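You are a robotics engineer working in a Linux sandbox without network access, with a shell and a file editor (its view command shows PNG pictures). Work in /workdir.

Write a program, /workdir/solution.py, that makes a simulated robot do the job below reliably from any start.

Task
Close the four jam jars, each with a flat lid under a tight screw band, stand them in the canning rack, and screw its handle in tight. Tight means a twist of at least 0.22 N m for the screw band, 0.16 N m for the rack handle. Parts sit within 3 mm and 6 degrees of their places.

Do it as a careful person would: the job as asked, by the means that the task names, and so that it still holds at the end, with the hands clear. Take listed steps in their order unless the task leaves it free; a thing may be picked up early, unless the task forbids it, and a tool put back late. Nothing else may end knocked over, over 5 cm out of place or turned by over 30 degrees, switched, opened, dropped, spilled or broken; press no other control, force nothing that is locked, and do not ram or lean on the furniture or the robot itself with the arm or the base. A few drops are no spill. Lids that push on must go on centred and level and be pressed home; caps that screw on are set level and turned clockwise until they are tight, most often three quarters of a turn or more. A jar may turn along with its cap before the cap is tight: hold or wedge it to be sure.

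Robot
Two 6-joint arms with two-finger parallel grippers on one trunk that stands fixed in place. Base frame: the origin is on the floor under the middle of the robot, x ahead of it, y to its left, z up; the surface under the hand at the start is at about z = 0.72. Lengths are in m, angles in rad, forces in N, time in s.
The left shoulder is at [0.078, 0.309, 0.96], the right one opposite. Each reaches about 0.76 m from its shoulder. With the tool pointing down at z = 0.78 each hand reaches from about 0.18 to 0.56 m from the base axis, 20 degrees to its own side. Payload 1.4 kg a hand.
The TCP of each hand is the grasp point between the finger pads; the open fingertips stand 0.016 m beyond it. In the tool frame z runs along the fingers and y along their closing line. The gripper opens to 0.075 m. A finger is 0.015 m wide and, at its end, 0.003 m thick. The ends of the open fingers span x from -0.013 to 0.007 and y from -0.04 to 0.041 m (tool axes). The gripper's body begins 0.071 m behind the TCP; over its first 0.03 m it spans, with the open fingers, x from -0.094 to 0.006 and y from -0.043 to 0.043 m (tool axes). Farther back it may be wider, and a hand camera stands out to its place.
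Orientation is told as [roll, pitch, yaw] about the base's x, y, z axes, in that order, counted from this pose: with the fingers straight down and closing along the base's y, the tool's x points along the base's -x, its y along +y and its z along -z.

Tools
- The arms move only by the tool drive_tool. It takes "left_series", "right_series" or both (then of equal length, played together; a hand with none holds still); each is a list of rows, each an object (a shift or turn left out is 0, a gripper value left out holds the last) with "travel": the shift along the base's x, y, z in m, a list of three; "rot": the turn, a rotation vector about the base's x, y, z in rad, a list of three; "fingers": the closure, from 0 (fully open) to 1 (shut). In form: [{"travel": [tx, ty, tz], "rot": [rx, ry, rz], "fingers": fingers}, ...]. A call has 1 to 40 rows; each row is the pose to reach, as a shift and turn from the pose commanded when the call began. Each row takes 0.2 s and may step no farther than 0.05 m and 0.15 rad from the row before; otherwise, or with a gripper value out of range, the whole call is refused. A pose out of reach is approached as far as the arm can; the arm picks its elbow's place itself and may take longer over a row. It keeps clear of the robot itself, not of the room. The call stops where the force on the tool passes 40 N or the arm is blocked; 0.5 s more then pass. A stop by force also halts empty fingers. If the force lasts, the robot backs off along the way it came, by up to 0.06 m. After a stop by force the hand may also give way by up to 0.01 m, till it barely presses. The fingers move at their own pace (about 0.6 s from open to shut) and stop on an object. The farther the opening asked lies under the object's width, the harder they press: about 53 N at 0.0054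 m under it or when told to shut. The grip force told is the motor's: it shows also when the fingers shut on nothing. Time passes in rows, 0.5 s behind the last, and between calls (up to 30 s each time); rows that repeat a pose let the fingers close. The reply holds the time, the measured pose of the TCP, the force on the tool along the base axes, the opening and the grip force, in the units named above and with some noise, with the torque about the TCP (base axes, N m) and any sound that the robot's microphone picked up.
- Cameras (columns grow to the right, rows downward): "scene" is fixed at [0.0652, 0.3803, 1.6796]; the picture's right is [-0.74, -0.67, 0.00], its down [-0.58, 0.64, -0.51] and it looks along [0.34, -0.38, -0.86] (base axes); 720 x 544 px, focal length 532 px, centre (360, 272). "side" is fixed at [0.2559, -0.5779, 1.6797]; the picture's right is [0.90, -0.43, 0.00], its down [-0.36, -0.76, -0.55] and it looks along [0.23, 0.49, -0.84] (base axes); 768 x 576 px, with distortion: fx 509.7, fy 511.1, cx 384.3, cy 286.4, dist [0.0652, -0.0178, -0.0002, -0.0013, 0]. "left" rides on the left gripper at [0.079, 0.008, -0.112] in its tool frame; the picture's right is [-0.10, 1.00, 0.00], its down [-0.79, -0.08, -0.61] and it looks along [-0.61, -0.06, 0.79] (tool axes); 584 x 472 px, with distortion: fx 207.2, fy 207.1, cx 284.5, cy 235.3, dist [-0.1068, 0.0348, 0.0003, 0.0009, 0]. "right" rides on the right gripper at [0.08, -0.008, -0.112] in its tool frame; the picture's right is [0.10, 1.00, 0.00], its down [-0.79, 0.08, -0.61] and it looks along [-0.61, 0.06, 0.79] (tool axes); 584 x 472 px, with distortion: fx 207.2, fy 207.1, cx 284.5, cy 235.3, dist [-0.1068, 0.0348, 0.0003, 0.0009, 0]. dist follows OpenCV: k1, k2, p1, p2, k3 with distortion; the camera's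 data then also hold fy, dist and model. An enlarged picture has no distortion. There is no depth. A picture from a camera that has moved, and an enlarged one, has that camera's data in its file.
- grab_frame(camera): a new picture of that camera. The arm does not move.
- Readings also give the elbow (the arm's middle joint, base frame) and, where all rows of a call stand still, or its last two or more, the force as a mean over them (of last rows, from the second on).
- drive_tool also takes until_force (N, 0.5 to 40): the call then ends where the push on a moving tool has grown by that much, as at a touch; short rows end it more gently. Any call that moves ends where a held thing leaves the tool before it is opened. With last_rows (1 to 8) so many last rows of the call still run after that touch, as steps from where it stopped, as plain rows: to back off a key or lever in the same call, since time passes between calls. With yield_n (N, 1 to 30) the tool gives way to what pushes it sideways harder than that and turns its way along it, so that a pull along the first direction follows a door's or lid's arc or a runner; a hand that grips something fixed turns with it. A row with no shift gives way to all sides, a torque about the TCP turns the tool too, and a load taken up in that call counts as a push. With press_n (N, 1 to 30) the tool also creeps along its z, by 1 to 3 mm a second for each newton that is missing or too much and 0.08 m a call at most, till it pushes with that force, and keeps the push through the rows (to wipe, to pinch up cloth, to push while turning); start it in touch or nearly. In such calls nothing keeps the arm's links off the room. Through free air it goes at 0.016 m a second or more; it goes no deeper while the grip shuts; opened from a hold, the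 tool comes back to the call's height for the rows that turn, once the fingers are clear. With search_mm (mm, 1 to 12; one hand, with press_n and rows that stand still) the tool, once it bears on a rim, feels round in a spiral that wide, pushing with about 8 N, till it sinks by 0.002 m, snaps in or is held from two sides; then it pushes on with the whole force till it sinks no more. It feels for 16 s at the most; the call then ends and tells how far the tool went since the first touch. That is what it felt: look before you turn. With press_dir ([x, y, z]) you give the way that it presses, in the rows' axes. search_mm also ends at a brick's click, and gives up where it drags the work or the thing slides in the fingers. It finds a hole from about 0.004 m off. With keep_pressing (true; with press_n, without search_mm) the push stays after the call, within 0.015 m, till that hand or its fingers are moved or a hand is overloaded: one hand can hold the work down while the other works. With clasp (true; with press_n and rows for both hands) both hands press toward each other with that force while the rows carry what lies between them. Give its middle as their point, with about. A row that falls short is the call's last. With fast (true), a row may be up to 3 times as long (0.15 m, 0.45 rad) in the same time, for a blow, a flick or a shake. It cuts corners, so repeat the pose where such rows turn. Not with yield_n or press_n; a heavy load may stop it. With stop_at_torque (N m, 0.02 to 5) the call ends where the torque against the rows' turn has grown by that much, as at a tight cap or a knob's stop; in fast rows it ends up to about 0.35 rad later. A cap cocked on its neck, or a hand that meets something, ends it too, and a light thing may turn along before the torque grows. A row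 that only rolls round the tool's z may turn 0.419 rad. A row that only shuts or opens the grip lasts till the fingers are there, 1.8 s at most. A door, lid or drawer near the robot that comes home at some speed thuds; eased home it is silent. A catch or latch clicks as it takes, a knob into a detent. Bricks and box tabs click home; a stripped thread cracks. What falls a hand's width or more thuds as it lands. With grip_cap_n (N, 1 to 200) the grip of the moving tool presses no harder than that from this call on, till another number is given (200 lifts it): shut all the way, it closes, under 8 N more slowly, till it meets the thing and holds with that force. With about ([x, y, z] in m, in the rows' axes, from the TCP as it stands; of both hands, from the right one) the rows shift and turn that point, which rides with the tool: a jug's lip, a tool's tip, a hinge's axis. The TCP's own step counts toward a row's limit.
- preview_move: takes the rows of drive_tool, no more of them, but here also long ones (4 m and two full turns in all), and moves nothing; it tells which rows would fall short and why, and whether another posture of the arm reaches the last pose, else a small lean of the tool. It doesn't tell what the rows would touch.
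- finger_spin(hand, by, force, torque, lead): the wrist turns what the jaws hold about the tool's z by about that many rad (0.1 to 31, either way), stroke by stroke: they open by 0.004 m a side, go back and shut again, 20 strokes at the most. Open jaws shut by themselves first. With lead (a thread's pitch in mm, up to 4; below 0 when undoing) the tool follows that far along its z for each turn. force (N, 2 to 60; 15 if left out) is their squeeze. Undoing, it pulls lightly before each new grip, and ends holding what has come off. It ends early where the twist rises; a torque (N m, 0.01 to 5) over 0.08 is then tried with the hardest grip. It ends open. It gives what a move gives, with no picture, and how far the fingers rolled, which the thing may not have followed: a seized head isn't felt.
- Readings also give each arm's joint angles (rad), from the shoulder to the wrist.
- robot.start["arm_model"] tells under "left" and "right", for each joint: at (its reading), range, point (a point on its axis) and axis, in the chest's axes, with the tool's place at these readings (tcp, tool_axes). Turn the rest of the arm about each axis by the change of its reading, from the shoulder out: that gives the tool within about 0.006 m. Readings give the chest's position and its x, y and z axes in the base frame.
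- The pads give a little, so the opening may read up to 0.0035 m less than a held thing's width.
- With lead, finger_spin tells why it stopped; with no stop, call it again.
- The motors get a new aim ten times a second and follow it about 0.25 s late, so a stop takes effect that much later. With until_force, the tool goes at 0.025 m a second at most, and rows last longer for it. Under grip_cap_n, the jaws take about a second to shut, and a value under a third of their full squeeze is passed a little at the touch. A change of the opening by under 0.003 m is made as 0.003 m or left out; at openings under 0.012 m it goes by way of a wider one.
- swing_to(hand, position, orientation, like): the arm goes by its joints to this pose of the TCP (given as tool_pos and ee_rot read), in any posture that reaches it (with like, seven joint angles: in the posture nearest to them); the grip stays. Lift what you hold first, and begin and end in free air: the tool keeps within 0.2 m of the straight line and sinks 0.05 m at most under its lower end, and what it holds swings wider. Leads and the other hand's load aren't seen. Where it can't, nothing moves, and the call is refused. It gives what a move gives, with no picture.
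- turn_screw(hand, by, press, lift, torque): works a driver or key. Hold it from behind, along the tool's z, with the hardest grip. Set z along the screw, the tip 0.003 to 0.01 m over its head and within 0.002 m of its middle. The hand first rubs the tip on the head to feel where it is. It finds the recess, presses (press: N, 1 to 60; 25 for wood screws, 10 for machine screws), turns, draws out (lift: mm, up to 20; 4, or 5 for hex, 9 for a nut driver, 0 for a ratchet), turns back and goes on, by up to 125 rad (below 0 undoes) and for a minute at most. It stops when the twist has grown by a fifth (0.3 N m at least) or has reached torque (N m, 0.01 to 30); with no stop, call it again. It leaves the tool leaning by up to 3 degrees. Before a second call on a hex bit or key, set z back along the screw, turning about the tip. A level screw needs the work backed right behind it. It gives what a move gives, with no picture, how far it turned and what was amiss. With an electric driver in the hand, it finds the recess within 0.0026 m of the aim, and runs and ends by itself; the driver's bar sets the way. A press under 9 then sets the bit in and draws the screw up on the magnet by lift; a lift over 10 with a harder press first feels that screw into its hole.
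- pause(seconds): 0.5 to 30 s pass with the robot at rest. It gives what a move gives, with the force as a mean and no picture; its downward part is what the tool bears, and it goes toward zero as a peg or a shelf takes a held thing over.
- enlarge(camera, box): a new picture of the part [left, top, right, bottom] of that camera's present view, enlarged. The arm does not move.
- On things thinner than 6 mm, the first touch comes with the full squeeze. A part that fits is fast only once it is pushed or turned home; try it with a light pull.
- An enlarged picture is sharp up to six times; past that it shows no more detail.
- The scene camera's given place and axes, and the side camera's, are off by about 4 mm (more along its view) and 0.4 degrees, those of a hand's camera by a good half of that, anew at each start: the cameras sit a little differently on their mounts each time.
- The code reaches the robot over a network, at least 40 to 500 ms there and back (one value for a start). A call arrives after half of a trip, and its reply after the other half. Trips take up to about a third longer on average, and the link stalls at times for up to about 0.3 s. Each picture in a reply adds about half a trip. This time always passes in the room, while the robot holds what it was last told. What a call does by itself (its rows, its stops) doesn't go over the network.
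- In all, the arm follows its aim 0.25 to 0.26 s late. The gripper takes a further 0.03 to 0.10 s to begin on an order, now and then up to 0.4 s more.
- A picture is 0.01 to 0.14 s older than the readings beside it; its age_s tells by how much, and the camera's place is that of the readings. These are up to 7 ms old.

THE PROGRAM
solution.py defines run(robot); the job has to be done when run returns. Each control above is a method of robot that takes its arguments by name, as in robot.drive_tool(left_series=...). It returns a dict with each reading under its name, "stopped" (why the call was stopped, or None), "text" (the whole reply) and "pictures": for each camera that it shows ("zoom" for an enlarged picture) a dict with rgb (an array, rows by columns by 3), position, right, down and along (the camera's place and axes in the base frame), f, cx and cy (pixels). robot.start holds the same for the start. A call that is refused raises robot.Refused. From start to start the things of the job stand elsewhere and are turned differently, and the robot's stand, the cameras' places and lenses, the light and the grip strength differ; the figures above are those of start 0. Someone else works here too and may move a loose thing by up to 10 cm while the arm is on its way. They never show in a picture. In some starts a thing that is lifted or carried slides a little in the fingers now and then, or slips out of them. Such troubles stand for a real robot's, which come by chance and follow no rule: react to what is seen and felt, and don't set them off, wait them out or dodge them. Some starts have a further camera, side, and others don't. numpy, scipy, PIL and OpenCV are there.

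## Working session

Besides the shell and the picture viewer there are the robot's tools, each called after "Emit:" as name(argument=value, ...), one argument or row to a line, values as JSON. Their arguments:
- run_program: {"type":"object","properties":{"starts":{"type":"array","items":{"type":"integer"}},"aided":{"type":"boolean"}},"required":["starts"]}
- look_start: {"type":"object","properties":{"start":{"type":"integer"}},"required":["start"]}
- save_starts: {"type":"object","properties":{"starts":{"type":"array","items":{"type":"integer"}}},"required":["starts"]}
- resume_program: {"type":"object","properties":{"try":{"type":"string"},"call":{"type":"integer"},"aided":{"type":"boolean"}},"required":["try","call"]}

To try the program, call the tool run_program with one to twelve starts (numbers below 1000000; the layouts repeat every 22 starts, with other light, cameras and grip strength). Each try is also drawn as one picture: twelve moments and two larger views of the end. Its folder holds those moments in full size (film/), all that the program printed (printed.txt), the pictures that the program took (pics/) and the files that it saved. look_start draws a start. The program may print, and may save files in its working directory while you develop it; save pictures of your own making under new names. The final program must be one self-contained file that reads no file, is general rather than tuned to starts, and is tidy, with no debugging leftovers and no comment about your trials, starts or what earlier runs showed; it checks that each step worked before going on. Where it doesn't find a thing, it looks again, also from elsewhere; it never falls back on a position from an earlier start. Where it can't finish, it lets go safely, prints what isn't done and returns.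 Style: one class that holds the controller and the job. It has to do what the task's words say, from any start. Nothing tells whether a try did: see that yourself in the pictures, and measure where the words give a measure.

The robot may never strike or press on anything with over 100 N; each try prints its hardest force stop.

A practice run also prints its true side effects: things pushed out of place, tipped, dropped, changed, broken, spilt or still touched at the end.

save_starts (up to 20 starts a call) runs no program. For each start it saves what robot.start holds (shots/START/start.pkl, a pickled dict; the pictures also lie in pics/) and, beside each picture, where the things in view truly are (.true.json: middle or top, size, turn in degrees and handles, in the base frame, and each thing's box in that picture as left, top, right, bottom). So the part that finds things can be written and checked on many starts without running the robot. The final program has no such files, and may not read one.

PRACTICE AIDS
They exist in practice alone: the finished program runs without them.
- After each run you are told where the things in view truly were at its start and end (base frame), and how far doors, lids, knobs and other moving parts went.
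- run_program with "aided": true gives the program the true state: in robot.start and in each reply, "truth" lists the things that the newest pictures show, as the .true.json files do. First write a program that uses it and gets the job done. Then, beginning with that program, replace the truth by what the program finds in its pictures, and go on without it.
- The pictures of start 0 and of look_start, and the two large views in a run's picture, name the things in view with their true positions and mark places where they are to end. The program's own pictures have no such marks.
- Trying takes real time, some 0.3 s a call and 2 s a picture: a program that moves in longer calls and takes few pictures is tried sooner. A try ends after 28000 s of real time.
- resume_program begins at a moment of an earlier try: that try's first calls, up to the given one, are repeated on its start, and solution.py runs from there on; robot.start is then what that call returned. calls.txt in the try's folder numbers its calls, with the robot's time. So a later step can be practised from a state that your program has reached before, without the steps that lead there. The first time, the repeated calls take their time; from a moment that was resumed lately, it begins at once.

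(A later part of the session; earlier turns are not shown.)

```bash
cd /workdir && ls && wc -l src/*.py
```

```text
K.pkl
all.py
b.sh
body.pkl
cal.pkl
cand.pkl
ck_handle.pkl
ck_racked.pkl
data.pkl
dd.py
dev.py
ed.py
ex
fallen.pkl
ff0.pkl
ff1.pkl
fill.pkl
hl.sh
jars.pkl
jj.py
lab.pkl
lab.py
lab2.py
lg.py
lg2.py
lq.py
lying.pkl
m0.pkl
m1.pkl
m1.txt
m2.txt
mock.py
mont.py
off.py
p1.py
p2.py
pics
pp.pkl
prof.py
runs
sh.py
shots
solution.py
src
src_c7
start0
state.pkl
t1.py
t10.py
t11.py
t12.py
t13.py
t14.py
t15.py
t16.py
t17.py
t18.py
t19.py
t2.py
t20.py
t21.py
t22.py
t23.py
t24.py
t25.py
t26.py
t27.py
t28.py
t29.py
t3.py
t30.py
t31.py
t32.py
t33.py
t34.py
t35.py
t36.py
t37.py
t38.py
t39.py
t4.py
t40.py
t41.py
t42.py
t43.py
t44.py
t45.py
t46.py
t47.py
t48.py
t49.py
t5.py
t50.py
t51.py
t52.py
t53.py
t54.py
t55.py
t56.py
t57.py
t58.py
t59.py
t6.py
t60.py
t61.py
t62.py
t63.py
t64.py
t65.py
t66.py
t67.py
t68.py
t69.py
t7.py
t70.py
t71.py
t72.py
t73.py
t74.py
t75.py
t8.py
t9.py
v
v007.pkl
vis.py
    78 src/a_geom.py
   246 src/b_see.py
    49 src/c_shapes.py
   233 src/d_arm.py
   233 src/e_world.py
   123 src/e_z_find.py
   136 src/f_ctl.py
    87 src/g_cal.py
    49 src/h_plan.py
   175 src/h_see.py
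   283 src/i_pick.py
   279 src/j_job.py
  1971 total
```

```bash
cd /workdir && cat src/a_geom.py src/d_arm.py src/e_world.py
```

```text
"""Closes four jam jars, stands them in the canning rack and screws in the rack's handle."""
from collections import namedtuple
from contextlib import suppress
from copy import copy
from functools import partial
from operator import itemgetter

import cv2
import numpy as np
from scipy.optimize import least_squares
from scipy.spatial.transform import Rotation

UP = np.array([0.0, 0.0, 1.0])
TABLE_Z, RACK_Z, BOARD_Z = 0.72, 0.724, 0.736
first = itemgetter(0)


# ---------------------------------------------------------------- geometry

def unit(v):
    v = np.asarray(v, float)
    return v / np.maximum(np.linalg.norm(v, axis=-1, keepdims=True), 1e-12)


def dist(a, b=0.0):
    return float(np.linalg.norm(np.subtract(a, b)))


def rot(v):
    return Rotation.from_rotvec(np.reshape(v, (-1, 3))).as_matrix().reshape(np.shape(v) + (3,))


def rotvec(R):
    return Rotation.from_matrix(np.reshape(R, (-1, 3, 3))).as_rotvec().reshape(np.shape(R)[:-1])


def euler(order, *angles):
    angles = np.stack(np.broadcast_arrays(*angles), -1)
    return Rotation.from_euler(order, angles.reshape(-1, 3)).as_matrix().reshape(angles.shape + (3,))


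def heading(angle):
    return np.stack([np.cos(angle), np.sin(angle), np.zeros_like(angle)], -1)


def between(a, b):
    """The angle between two unit vectors."""
    return float(np.arccos(np.clip(np.dot(a, b), -1, 1)))


def align(a, b):
    """The shortest turn that takes unit vector a to unit vector b."""
    return rot(unit(np.cross(a, b) + 1e-9 * np.cross(a, [0.6, 0.8, 0.0])) * between(a, b))


def frame(p, R):
    """The 4 x 4 pose (or poses) with these places and axes."""
    p, R = np.asarray(p, float), np.asarray(R, float)
    T = np.zeros(np.broadcast_shapes(p.shape[:-1], R.shape[:-2]) + (4, 4))
    T[..., :3, :3], T[..., :3, 3], T[..., 3, 3] = R, p, 1
    return T


def inverse(T):
    return np.linalg.inv(T)


def carry(T, points):
    return np.asarray(points) @ T[:3, :3].T + T[:3, 3]


def shifted(T, shift):
    return frame(T[:3, 3] + shift, T[:3, :3])


def turned(T, turn, about):
    R = rot(turn)
    return frame(about + R @ (T[:3, 3] - about), R @ T[:3, :3])


# ---------------------------------------------------------------- the arms

OPEN = 0.075
DOWN = np.diag([-1.0, 1.0, -1.0])
UPPER_ARM, FOREARM, FOREARM_BEND, WRIST = 0.264, 0.25224, 0.2402, 0.074
WRIST_TO_TCP = np.array([0.044, 0.0, 0.1662])
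JOINT_RANGE = np.array([[-1.4, 1.4], [-1.536, 2.059], [0.4, 3.054], [-1.536, 1.536], [0.035, 3.107],
                        [-2.059, 2.059]])
JOINT_DRAG = np.radians([0.15, 0.8, 0.3, 0.45, 0.4, 0.2])
JOINT_STIFFNESS = np.array([80.0, 80.0, 80.0, 10.0, 10.0, 10.0])
CREEPING = np.array([0, 0, 0, 1, 1, 1])
JOINT_PLAY = np.radians([0.14, 0.05, 0.01, 0.01, 0.07, 0.05])
# the robot's own beam, trunk and arm posts: how far they reach to the front, the sides and the top
ROBOT_BODY = ((0.178, 0.5, 0.86), (0.165, 0.13, 2.0), (0.125, 0.37, 1.1))


def closure(gap):
    return float(np.clip(1 - gap / OPEN, 0, 1))


def hand_turn(bearing, tilt, spin=0.0):
    """The hand's axes when it points down, spun about itself and then tilted toward a bearing."""
    return euler("ZYZ", bearing, -tilt, spin) @ DOWN


def hand_balls(gap):
    """Balls (x, y, z, radius) that fill the fingers, the palm, the wrist and the camera."""
    rungs = ((14.5, -3.5, 3), (8, -11, 4), (0, -19, 5.5), (-10, -28, 7), (-20, -37, 10), (-33, -60, 16),
             (-46, -84, 22))
    balls = [(x, side * (500 * gap + thick / 2), z, thick / 2) for z, back, thick in rungs
             for x in np.linspace(back, 6 - thick / 2, 3) for side in (-1, 1)]
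    balls += [(x, y, -63, 12) for x in (-83, -44, -5) for y in (-45, -15, 15, 45)]
    balls += [(-44, 0, -100, 30), (-44, 0, -135, 30), (-44, 0, -166, 40), (45, 0, -115, 12), (88, 0, -119, 17)]
    return np.array(balls) / 1000


def box(*spans):
    return np.stack(np.meshgrid(*spans), -1).reshape(-1, 3)


def hand_hulls(gap):
    """The corners of the two fingers, the palm, the wrist and the camera's bracket."""
    finger = np.vstack([box((back, 7.5), (-0.7, thick), z)
                        for z, back, thick in ((17, -6, 4), (-20, -44, 11), (-46, -96, 24))]) + [0, 500 * gap, 0]
    return [hull / 1000 for hull in (finger, finger * [1, -1, 1], box((-96, 7), (-66, 66), (-50, -75)),
                                     box((-80, -8), (-40, 40), (-75, -210)), box((-10, 110), (-28, 28), (-95, -145)))]


class Arm:
    """One arm's kinematics, and how its true pose differs from what its motors tell.

    The errors are the joints' zero points, the shoulder's place and lean, the camera's place
    and lean on the hand, and the links' sag; they are estimated from sightings of the rack.
    """

    USUAL = np.r_[np.zeros(9), np.radians([0, -1, 0]), np.zeros(6), np.radians([0.4, 0.5, -0.2, 0.2, 0.5, 0.45])]
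    DOUBT = np.r_[np.radians([1.5, 1, 1, 3, 2.5, 3]), 0.015, 0.012, 0.004, np.radians([0.25, 0.3, 0.1]),
                  0.003, 0.002, 0.003, np.radians([0.2] * 3), np.radians([0.1, 0.4, 0.4, 0.1, 0.15, 0.1])]

    extent = 0.2

    def __init__(self, name, side):
        self.name, self.side = name, side
        self.shoulder = np.array([0.06, 0.3 * side, 0.96])
        self.usual, self.doubt, self.errors = self.USUAL.copy(), self.DOUBT.copy(), self.USUAL.copy()
        self.sightings, self.ready = [], False
        self.joints, self.play, self.gap = None, np.zeros(6), OPEN
        self.command, self.bend, self.straining, self.unsure = None, np.zeros(6), False, np.full(6, 0.5)
        self.held, self.pinch, self.grip = None, None, None

    def forward(self, q):
        """The pose that the readings tell at joint angles q."""
        swing, shoulder, elbow, wrist, tip, roll = np.moveaxis(q, -1, 0)
        forearm, lean = shoulder + elbow - FOREARM_BEND, np.pi - shoulder - elbow - wrist
        out = 0.02 + UPPER_ARM * np.sin(shoulder) + FOREARM * np.sin(forearm) + WRIST * np.sin(lean)
        up = UPPER_ARM * np.cos(shoulder) + FOREARM * np.cos(forearm) - WRIST * np.cos(lean)
        R = euler("ZYX", -self.side * swing, -lean, self.side * (tip - np.pi / 2))
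        R = R @ rot(self.side * roll[..., None] * UP) @ DOWN
        wrist_place = out[..., None] * heading(-self.side * swing) + up[..., None] * UP
        return frame(self.shoulder + wrist_place + R @ WRIST_TO_TCP, R)

    def backward(self, T):
        """The joint angles at which the readings tell pose T; the elbow is straight if it is too far."""
        x, z = T[..., :3, 0], T[..., :3, 2]
        wrist_place = T[..., :3, 3] - T[..., :3, :3] @ WRIST_TO_TCP - self.shoulder
        bearing = np.arctan2(wrist_place[..., 1], wrist_place[..., 0])
        outward, across = heading(bearing), heading(bearing + np.pi / 2)
        aside = np.sum(z * across, -1)
        link = unit(z - aside[..., None] * across)
        joint = wrist_place - WRIST * link
        out, up = np.sum(joint * outward, -1) - 0.02, joint[..., 2]
        bend = np.arccos(np.clip((out ** 2 + up ** 2 - UPPER_ARM ** 2 - FOREARM ** 2)
                                 / (2 * UPPER_ARM * FOREARM), -1, 1))
        shoulder = np.arctan2(out, up) - np.arctan2(FOREARM * np.sin(bend), UPPER_ARM + FOREARM * np.cos(bend))
        lean = np.arctan2(np.sum(link * outward, -1), -link[..., 2])
        pivot = np.cross(link, across)
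        roll = np.arctan2(np.sum(x * np.cross(z, pivot), -1), -np.sum(x * pivot, -1))
        elbow = bend + FOREARM_BEND
        return np.stack([-self.side * bearing, shoulder, elbow, np.pi - lean - shoulder - elbow,
                         np.pi / 2 + self.side * np.arcsin(np.clip(aside, -1, 1)), self.side * roll], -1)

    def joint_errors(self, q, errors):
        _, shoulder, elbow, wrist, tip, _ = np.moveaxis(q, -1, 0)
        forearm, lean = np.sin(shoulder + elbow - FOREARM_BEND), np.sin(shoulder + elbow + wrist)
        k, zero = errors[18:], 0 * lean
        return errors[:6] + np.stack([zero, k[0] * np.sin(shoulder) + k[1] * forearm,
                                      k[2] * forearm + k[3] * lean, k[4] * lean, k[5] * np.cos(tip), zero], -1)

    def base(self, errors):
        R = rot(errors[9:12])
        return frame(errors[6:9] + self.shoulder - R @ self.shoulder, R)

    def pose_at(self, q, errors=None):
        """The hand's true pose at joint readings q."""
        errors = self.errors if errors is None else errors
        return self.base(errors) @ self.forward(q + self.joint_errors(q, errors))

    def joints_for(self, T):
        """The joint readings at which the hand truly has pose T."""
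        q = self.backward(inverse(self.base(self.errors)) @ T)
        return q - self.joint_errors(q - self.errors[:6], self.errors)

    def mount(self, errors=None):
        errors = self.errors if errors is None else errors
        return frame(errors[12:15], rot(errors[15:18]))

    @staticmethod
    def room(q):
        """How far joint angles stay from the nearest end of their ranges."""
        return np.minimum(q - JOINT_RANGE[:, 0], JOINT_RANGE[:, 1] - q).min(-1)

    @staticmethod
    def steadiness(q):
        """How finely the hand can be placed, up to 1: an arm that is nearly straight moves in jerks."""
        return np.clip((q[..., 2] - 0.35) / 0.75, 0, 1) ** 2

    def body_room(self, q):
        """How far the hand stays from the robot's own body at these joint angles."""
        poses, balls = self.forward(q), hand_balls(OPEN)
        x, y, z = (poses[..., k, 3:] + poses[..., k, :3] @ balls[:, :3].T for k in range(3))
        outside = np.min([np.max([x - front, np.abs(y) - side, z - top], 0) for front, side, top in ROBOT_BODY], 0)
        return (outside - balls[:, 3]).min(-1)

    def feasible(self, path):
        """As much of a path of joint angles as the arm can follow from where it is."""
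        able = np.cumprod((self.room(path) > 0.04) & (self.body_room(path) > -0.005)) > 0
        return path[able] if able.any() else self.joints[None]

    @property
    def pose(self):
        return self.pose_at(self.joints + self.play)

    @property
    def place(self):
        return self.pose[:3, 3]

    @property
    def load(self):
        """The weight of what the hand holds."""
        return 1.9 if self.held and self.held.kind == "jar" else 0.0

    def distance(self, points):
        """How far points lie outside the hand."""
        balls = hand_balls(self.gap)
        local = carry(inverse(self.pose), points)
        squares = np.sum(local ** 2, -1)[..., None] - 2 * local @ balls[:, :3].T + np.sum(balls[:, :3] ** 2, 1)
        return (np.sqrt(np.abs(squares)) - balls[:, 3]).min(-1)

    def hulls(self):
        """The corners of the convex pieces of the hand and then of the links."""
        swing, shoulder, elbow = self.joints[:3]
        angles = np.array([np.pi / 2, shoulder, shoulder + elbow - FOREARM_BEND])[:, None]
        links = np.sin(angles) * heading(-self.side * swing) + np.cos(angles) * UP
        joints = self.shoulder + np.cumsum(links * [[0.02], [UPPER_ARM], [FOREARM]], 0)
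        joints = np.vstack([joints, carry(self.pose, -WRIST_TO_TCP)])[:, None] + box(*[(-0.045, 0.045)] * 3)
        return [carry(self.pose, hull) for hull in hand_hulls(self.gap)] + list(np.hstack([joints[:-1], joints[1:]]))

    def bearing(self, place):
        return float(np.arctan2(place[1] - self.shoulder[1], place[0] - self.shoulder[0]))

    def read(self, reply):
        """Takes on the readings; the tool's place, which is told more finely, sharpens the joint angles."""
        joints = np.delete(reply[self.name + "_joint angles"], 2)
        places = self.forward(joints + 1e-4 * np.eye(7, 6))[:, :3, 3]
        slopes = (places[:6] - places[6]) / 1e-4
        joints += slopes @ np.linalg.solve(slopes.T @ slopes + 0.02 * np.eye(3), reply[self.name + "_tool_pos"] - places[6])
        if self.joints is not None:
            self.play = np.clip(self.play - (joints - self.joints), -JOINT_PLAY, JOINT_PLAY)
        self.joints, self.gap = joints, reply[self.name + "_finger_gap"]
        self.force = np.array(reply[self.name + "_ft_force"])
        self.torque = np.array(reply[self.name + "_ft_torque"])

    def leads(self, path):
        """How far the command has to be ahead along a path of joint angles to make up for friction."""
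        lead, leads = np.clip(self.command - self.joints - self.bend, -2 * JOINT_DRAG, 2 * JOINT_DRAG), []
        for step in np.diff(path, axis=0, prepend=[self.joints]):
            way = np.sign(step)
            lead = lead + way * np.clip(JOINT_DRAG - way * lead, 0, 8 * np.abs(step))
            leads.append(lead)
        return np.array(leads)

    def bends(self, q, push, twist):
        """How far the command has to be ahead of the soft joints to push down and to twist what is held."""
        if not push and not twist:
            return np.zeros_like(q)
        poses = self.pose_at(q[..., None, :] + 1e-4 * np.eye(7, 6))
        heights = poses[..., 2, :] @ [0, 0, 0.01, 1]
        work = push * (heights[..., 6:] - heights[..., :6])
        if twist:
            turns = rotvec(poses[..., 6:, :3, :3].swapaxes(-1, -2) @ poses[..., :6, :3, :3])
            work = work - twist * turns @ self.grip[:3, 2]
        return work / 1e-4 / JOINT_STIFFNESS

    def trim(self, sliding, lead):
        """Corrects the tracked command after a free move: on average the joints rest a lead behind it."""
        self.command = self.command + sliding * self.unsure * (self.joints + lead - self.command)
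        self.unsure = np.where(sliding, np.maximum(self.unsure / (1 + self.unsure), 0.08), self.unsure)

    def calibrate(self):
        """Fits the errors to the sightings; gives how far each of them is then still off."""
        joints, seen, truly = (np.array(a) for a in zip(*self.sightings))

        def misses(errors):
            found = self.pose_at(joints, errors) @ self.mount(errors) @ seen
            turn = rotvec(found[:, :3, :3] @ truly[:, :3, :3].transpose(0, 2, 1))
            return np.hstack([(found[:, :3, 3] - truly[:, :3, 3]) / 0.0006, turn / np.radians(0.1)])

        best = least_squares(lambda x: np.r_[misses(self.usual + x * self.doubt).ravel(), x],
                             (self.errors - self.usual) / self.doubt)
        self.errors = self.usual + best.x * self.doubt
        return np.abs(misses(self.errors)).max(1)


# ---------------------------------------------------------------- the things

BODIES = {
    "jar": [(0.028, -0.033, 0.018), (0.0255, 0.018, 0.033)],
    "lid": [(0.025, -0.002, 0.002)],
    "band": [(0.0285, -0.007, 0.007)],
    "handle": [(0.008, -0.051, -0.033), (0.005, -0.033, 0.025), (0.016, 0.025, 0.051)],
    "pedestal": [(0.016, -0.011, -0.002)],
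    "rack": [(0.098, -0.004, 0.0), (0.01, 0.0, 0.022)],
}
RINGS = 0.044 * np.array([(1, 1, 0), (-1, 1, 0), (-1, -1, 0), (1, -1, 0)])
LOOSE = ("jar", "band", "lid", "handle")
BARE, LIDDED, BANDED = range(3)
# how high over a jar's middle a lid lies, a band rests on its thread and a band is home
LID_SEAT, BAND_START, BAND_SEAT = 0.033, 0.036, 0.030
# how high over the rack's plate the handle's middle is when it rests on its thread, and when it is home
HANDLE_START, HANDLE_SEAT = 0.063, 0.059
# the shape that a thing is known by, and the least contrast that counts
MARKS = {"jar": (JAR, 0.3), "lid": (LID, 0.3), "band": (BAND, 0.5), "handle": (HANDLE, 0.3), "rack": (HOLES, 0.45)}


class Thing:
    """A part of the job: its kind and pose, and for a jar how far its closing has got."""

    def __init__(self, kind, pose, stage=BARE):
        self.kind, self.pose = kind, pose
        self.stage, self.cap, self.screwed, self.tight = stage, LID_SEAT, 0.0, False

    @property
    def place(self):
        return self.pose[:3, 3]

    @property
    def axis(self):
        return self.pose[:3, 2]

    @property
    def upright(self):
        return self.axis[2] > 0.98

    @property
    def extent(self):
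        return {"board": 0.2, "rack": 0.1}.get(self.kind, 0.055)

    @property
    def pinch(self):
        if self.stage == BANDED and self.upright:
            return PINCH["closed jar"]._replace(height=self.cap)
        if self.kind == "handle" and not self.upright:
            return PINCH["handle"]._replace(gap=0.044)
        if self.kind == "lid":
            free = self.place[2] - (BOARD_Z if self.place[2] > BOARD_Z - 0.002 else TABLE_Z)
            return PINCH["lid"]._replace(depth=float(np.clip(0.0165 - free, 0.0095, 0.0145)))
        return PINCH[self.kind]._replace(length=0.066 * (self.kind == "jar" and self.stage == BARE))

    @property
    def foot(self):
        """The middle of its lower end, in its own frame."""
        return BODIES[self.kind][0][1] * UP

    def mark(self):
        """The shape to know it by, the least contrast that counts, and how far along its axis the shape sits."""
        if self.stage == BANDED and self.axis[2] < 0.8:
            return BANDED_JAR, 0.32, 0.0
        if self.kind == "handle" and self.upright:
            return HANDLE, 0.22, 0.0
        return (*MARKS[(self.kind, "lid", "band")[self.stage]], self.cap if self.stage else 0.0)

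    def slack(self):
        """How far a look may correct its place and its axes, as it rests."""
        if self.kind == "rack":
            rise, lean, spin = 0.002, 1e-4, 0.05
        elif self.kind == "jar" and self.upright:
            rise, lean, spin = 0.003 if self.stage else 0.0004, 0.01 if self.stage == BANDED else 1e-4, 1e-4
        elif self.kind == "handle" and self.upright:
            rise, lean, spin = 0.0007, 0.01, 1e-4
        elif self.kind == "jar" and abs(self.axis[2]) < 0.02:
            rise, lean, spin = 0.0004, 1e-4, 0.08
        else:
            rise, lean, spin = 0.002, *[0.01 if self.upright else 0.05] * 2
        return np.array([0.005, 0.005, rise, lean, lean, spin])

    def match(self, places, turns, views, slack, width=0.003, tries=4, stay=0.0):
        """The pose near one of these that fits the views best, and how plainly it shows: from 1 up it counts."""
        shape, least, height = self.mark()
        pose, score = search(shape, places + height * turns[:, :, 2], turns, views, slack, width, tries, stay * least)
        return shifted(pose, -height * pose[:3, 2]), score / least

    def follow(self, pose, views, slack, wider, stay):
        """Matches it near a pose and, unless it shows plainly there, also so many times farther off."""
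        lever, best = PINCH["handle"].height * (self.kind == "handle"), None
        for spread, count, width in ((slack, 200, 0.002), (slack * wider, 1500, 0.003)):
            places, turns = scatter(shifted(pose, lever * pose[:3, 2]), spread, count)
            found = self.match(places - lever * turns[:, :, 2], turns, views, slack, width, stay=0 if best else stay)
            best = found if not best or found[1] > best[1] + 0.3 else best
            if best[1] > 1.5:
                break
        return best

    def either_way(self, pose, plainness, views, slack):
        """An open jar looks much the same end for end: gives the better of the two matches."""
        if self.kind != "jar" or self.stage != BARE or plainness > 2.1:
            return pose, plainness
        other = self.match(*scatter(pose @ frame(np.zeros(3), DOWN), 1.4 * np.array(slack), 200), views, slack)
        return other if other[1] > plainness + 0.03 + 0.35 * pose[2, 2] else (pose, plainness)

    def locate(self, views):
        """Looks for it where it was and round about, and takes on its pose; tells how plainly it shows, or 0."""
        before, slack = self.pose, self.slack()
        pose, plainness = self.follow(before, views, slack, [5, 5, 1, 3, 3, 3], 10)
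        pose, plainness = self.either_way(pose, plainness, views, slack)
        if plainness < 1:
            return 0.0
        if self.stage == BANDED and self.upright:
            band = carry(pose, self.cap * UP)
            self.cap = self.cap if self.tight else band[2] - before[2, 3]
            pose = frame(band - self.cap * UP, np.eye(3))
        if self.kind != "handle" and between(pose[:3, 2], UP) < 0.05:
            pose = frame(pose[:3, 3], align(pose[:3, 2], UP) @ pose[:3, :3])
        turn = pose[:3, :3] if self.kind == "rack" else align(before[:3, 2], pose[:3, 2]) @ before[:3, :3]
        self.pose = frame(pose[:3, 3], turn)
        return plainness

    def cylinders(self):
        """(middle, radius, half height) of the cylinders that it fills, in its own frame."""
        solids = [((low + high) / 2 * UP, r, (high - low) / 2) for r, low, high in BODIES[self.kind]]
        if self.kind == "rack":
            solids += [(ring + 0.0155 * UP, 0.034, 0.0155) for ring in RINGS]
        if self.stage > BARE:
            solids.append((0.029 * UP, 0.0285 if self.stage > LIDDED else 0.025, 0.007))
        return solids

    def corners(self, margin=0.0):
        """Points on the rims of its cylinders, in its own frame."""
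        ring = heading(np.arange(12) * np.pi / 6)
        return np.vstack([middle + (r + margin) * ring + end * (half + margin) * UP
                          for middle, r, half in self.cylinders() for end in (-1, 1)])

    def hulls(self):
        """The corners of the convex pieces that hide what lies behind it, in its own frame."""
        if self.kind != "band":
            return [self.corners(0.001)]
        wall = box((0.019, 0.0305), 0, (-0.008, 0.008)) @ rot(np.arange(13)[:, None] * np.pi / 6 * UP)
        return np.hstack([wall[:-1], wall[1:]])

    def distance(self, points):
        """How far points lie outside it."""
        local = (points - self.place) @ self.pose[:3, :3]
        if self.kind == "board":
            return box_distance(np.maximum(local, local * [-1, -1, 1]) - BOARD_HALF)
        return np.min([box_distance(np.stack([np.linalg.norm((local - middle)[..., :2], axis=-1) - r,
                                              np.abs(local[..., 2] - middle[2]) - half], -1))
                       for middle, r, half in self.cylinders()], 0)


def box_distance(beyond):
    return np.linalg.norm(np.maximum(beyond, 0), axis=-1) + np.minimum(beyond.max(-1), 0)


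def clearance(poses, balls, things, floor=TABLE_Z):
    """How far balls that ride on each pose stay from the table and from the things."""
    points = poses[:, None, :3, 3] + balls[:, :3] @ poses[:, :3, :3].transpose(0, 2, 1)
    least = (points[..., 2] - floor - balls[:, 3]).min(1)
    for thing in things:
        near = np.sum((points - thing.place) ** 2, -1) < (thing.extent + balls[:, 3] + 0.03) ** 2
        if near.any():
            free = np.full(near.shape, np.inf)
            free[near] = thing.distance(points[near])
            least = np.minimum(least, (free - balls[:, 3]).min(1))
    return least


# where on its axis a thing is pinched, how far beyond the TCP that is, its width, the opening, the squeeze,
# how far the hand may be tilted from its axis, and its length if it can be taken end to end
Pinch = namedtuple("Pinch", "height depth width gap force tilt length", defaults=(0.0,))
PINCH = {"jar": Pinch(0.005, 0.005, 0.055, OPEN, 45, 2.8), "closed jar": Pinch(0.03, 0.009, 0.0555, OPEN, 200, 0.9),
         "lid": Pinch(0.0, 0.0095, 0.049, 0.068, 15, 0.8), "band": Pinch(0.0, 0.012, 0.0555, OPEN, 30, 0.8),
         "handle": Pinch(0.037, 0.005, 0.031, 0.056, 200, 2.4)}
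# how a thing can rest on the table: the height of its middle and its tilt
RESTING = {"jar": [(0.033, 0.0), (0.028, np.pi / 2)], "lid": [(0.002, 0.0)], "band": [(0.007, 0.0)],
           "handle": [(0.0135, 1.47)]}
STEP = np.radians(7.5)
AROUND = STEP * np.arange(48)
TILTS = STEP * np.r_[-19.5:-17.9:0.25, -17:18, 18:19.6:0.25]


def grips(pinch, turns=None):
    """The hand's poses in a thing's frame: by tilt from its axis, and by the angle round it.

    Something flat is taken with the lower corners of the fingertips, and a jar from below by its lower end.
    """
    if turns is None:
        turns = hand_turn(AROUND, TILTS[np.abs(TILTS) <= pinch.tilt, None])
        if pinch.length:
            turns = np.vstack([turns, hand_turn(AROUND, np.pi / 2, [[np.pi / 2], [-np.pi / 2]])])
    from_below = (turns[..., 2, 2:] > 0.72) * (pinch.length > 0)
    depth = np.where(from_below, 0.011, pinch.depth)
    corner = -0.004 * np.clip(turns[..., 2, :1] / 0.3, -1, 1) * (pinch.depth > 0.0125)
    point = (corner - 0.001) * [1, 0, 0] + depth * UP
    height = np.where(endwise(turns)[..., None], 0.0, pinch.height - 0.025 * from_below)
    return frame(height * UP - (turns @ point[..., None])[..., 0], turns)


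def endwise(grip):
    """Tells whether a hand, given in a thing's frame, closes along the thing's axis."""
    return np.abs(grip[..., 2, 1]) > 0.7


def centred(grip):
    """A thing's pose in the hand once the fingers have closed on it."""
    axis = grip[:3, 2]
    square = unit(axis * ([0, 1, 0] if endwise(grip.T) else [1, 0, 1]))
    return frame(grip[:3, 3] * [1, 0, 1], align(axis, square) @ grip[:3, :3])


def spun(pose, angles):
    """A pose, turned about its own axis."""
    return pose @ frame(np.zeros(3), rot(np.asarray(angles)[..., None] * UP))


def way_out(poses):
    """The direction in which open fingers leave a thing: upward, but across their closing line."""
    closing = poses[..., :3, 1]
    return unit(UP - closing[..., 2:] * closing)


PECKS = np.vstack([np.zeros(3), 0.002 * heading(np.radians([0, 120, 240, 300, 60, 180])),
                   0.0037 * heading(np.radians(np.arange(12) * 30))])
# the hand's model is so much larger than the hand
LEEWAY = 0.001
BAND_TURN, BAND_TWIST, HANDLE_PITCH, LAG = np.radians(540), 0.6, 0.001, 0.04
```

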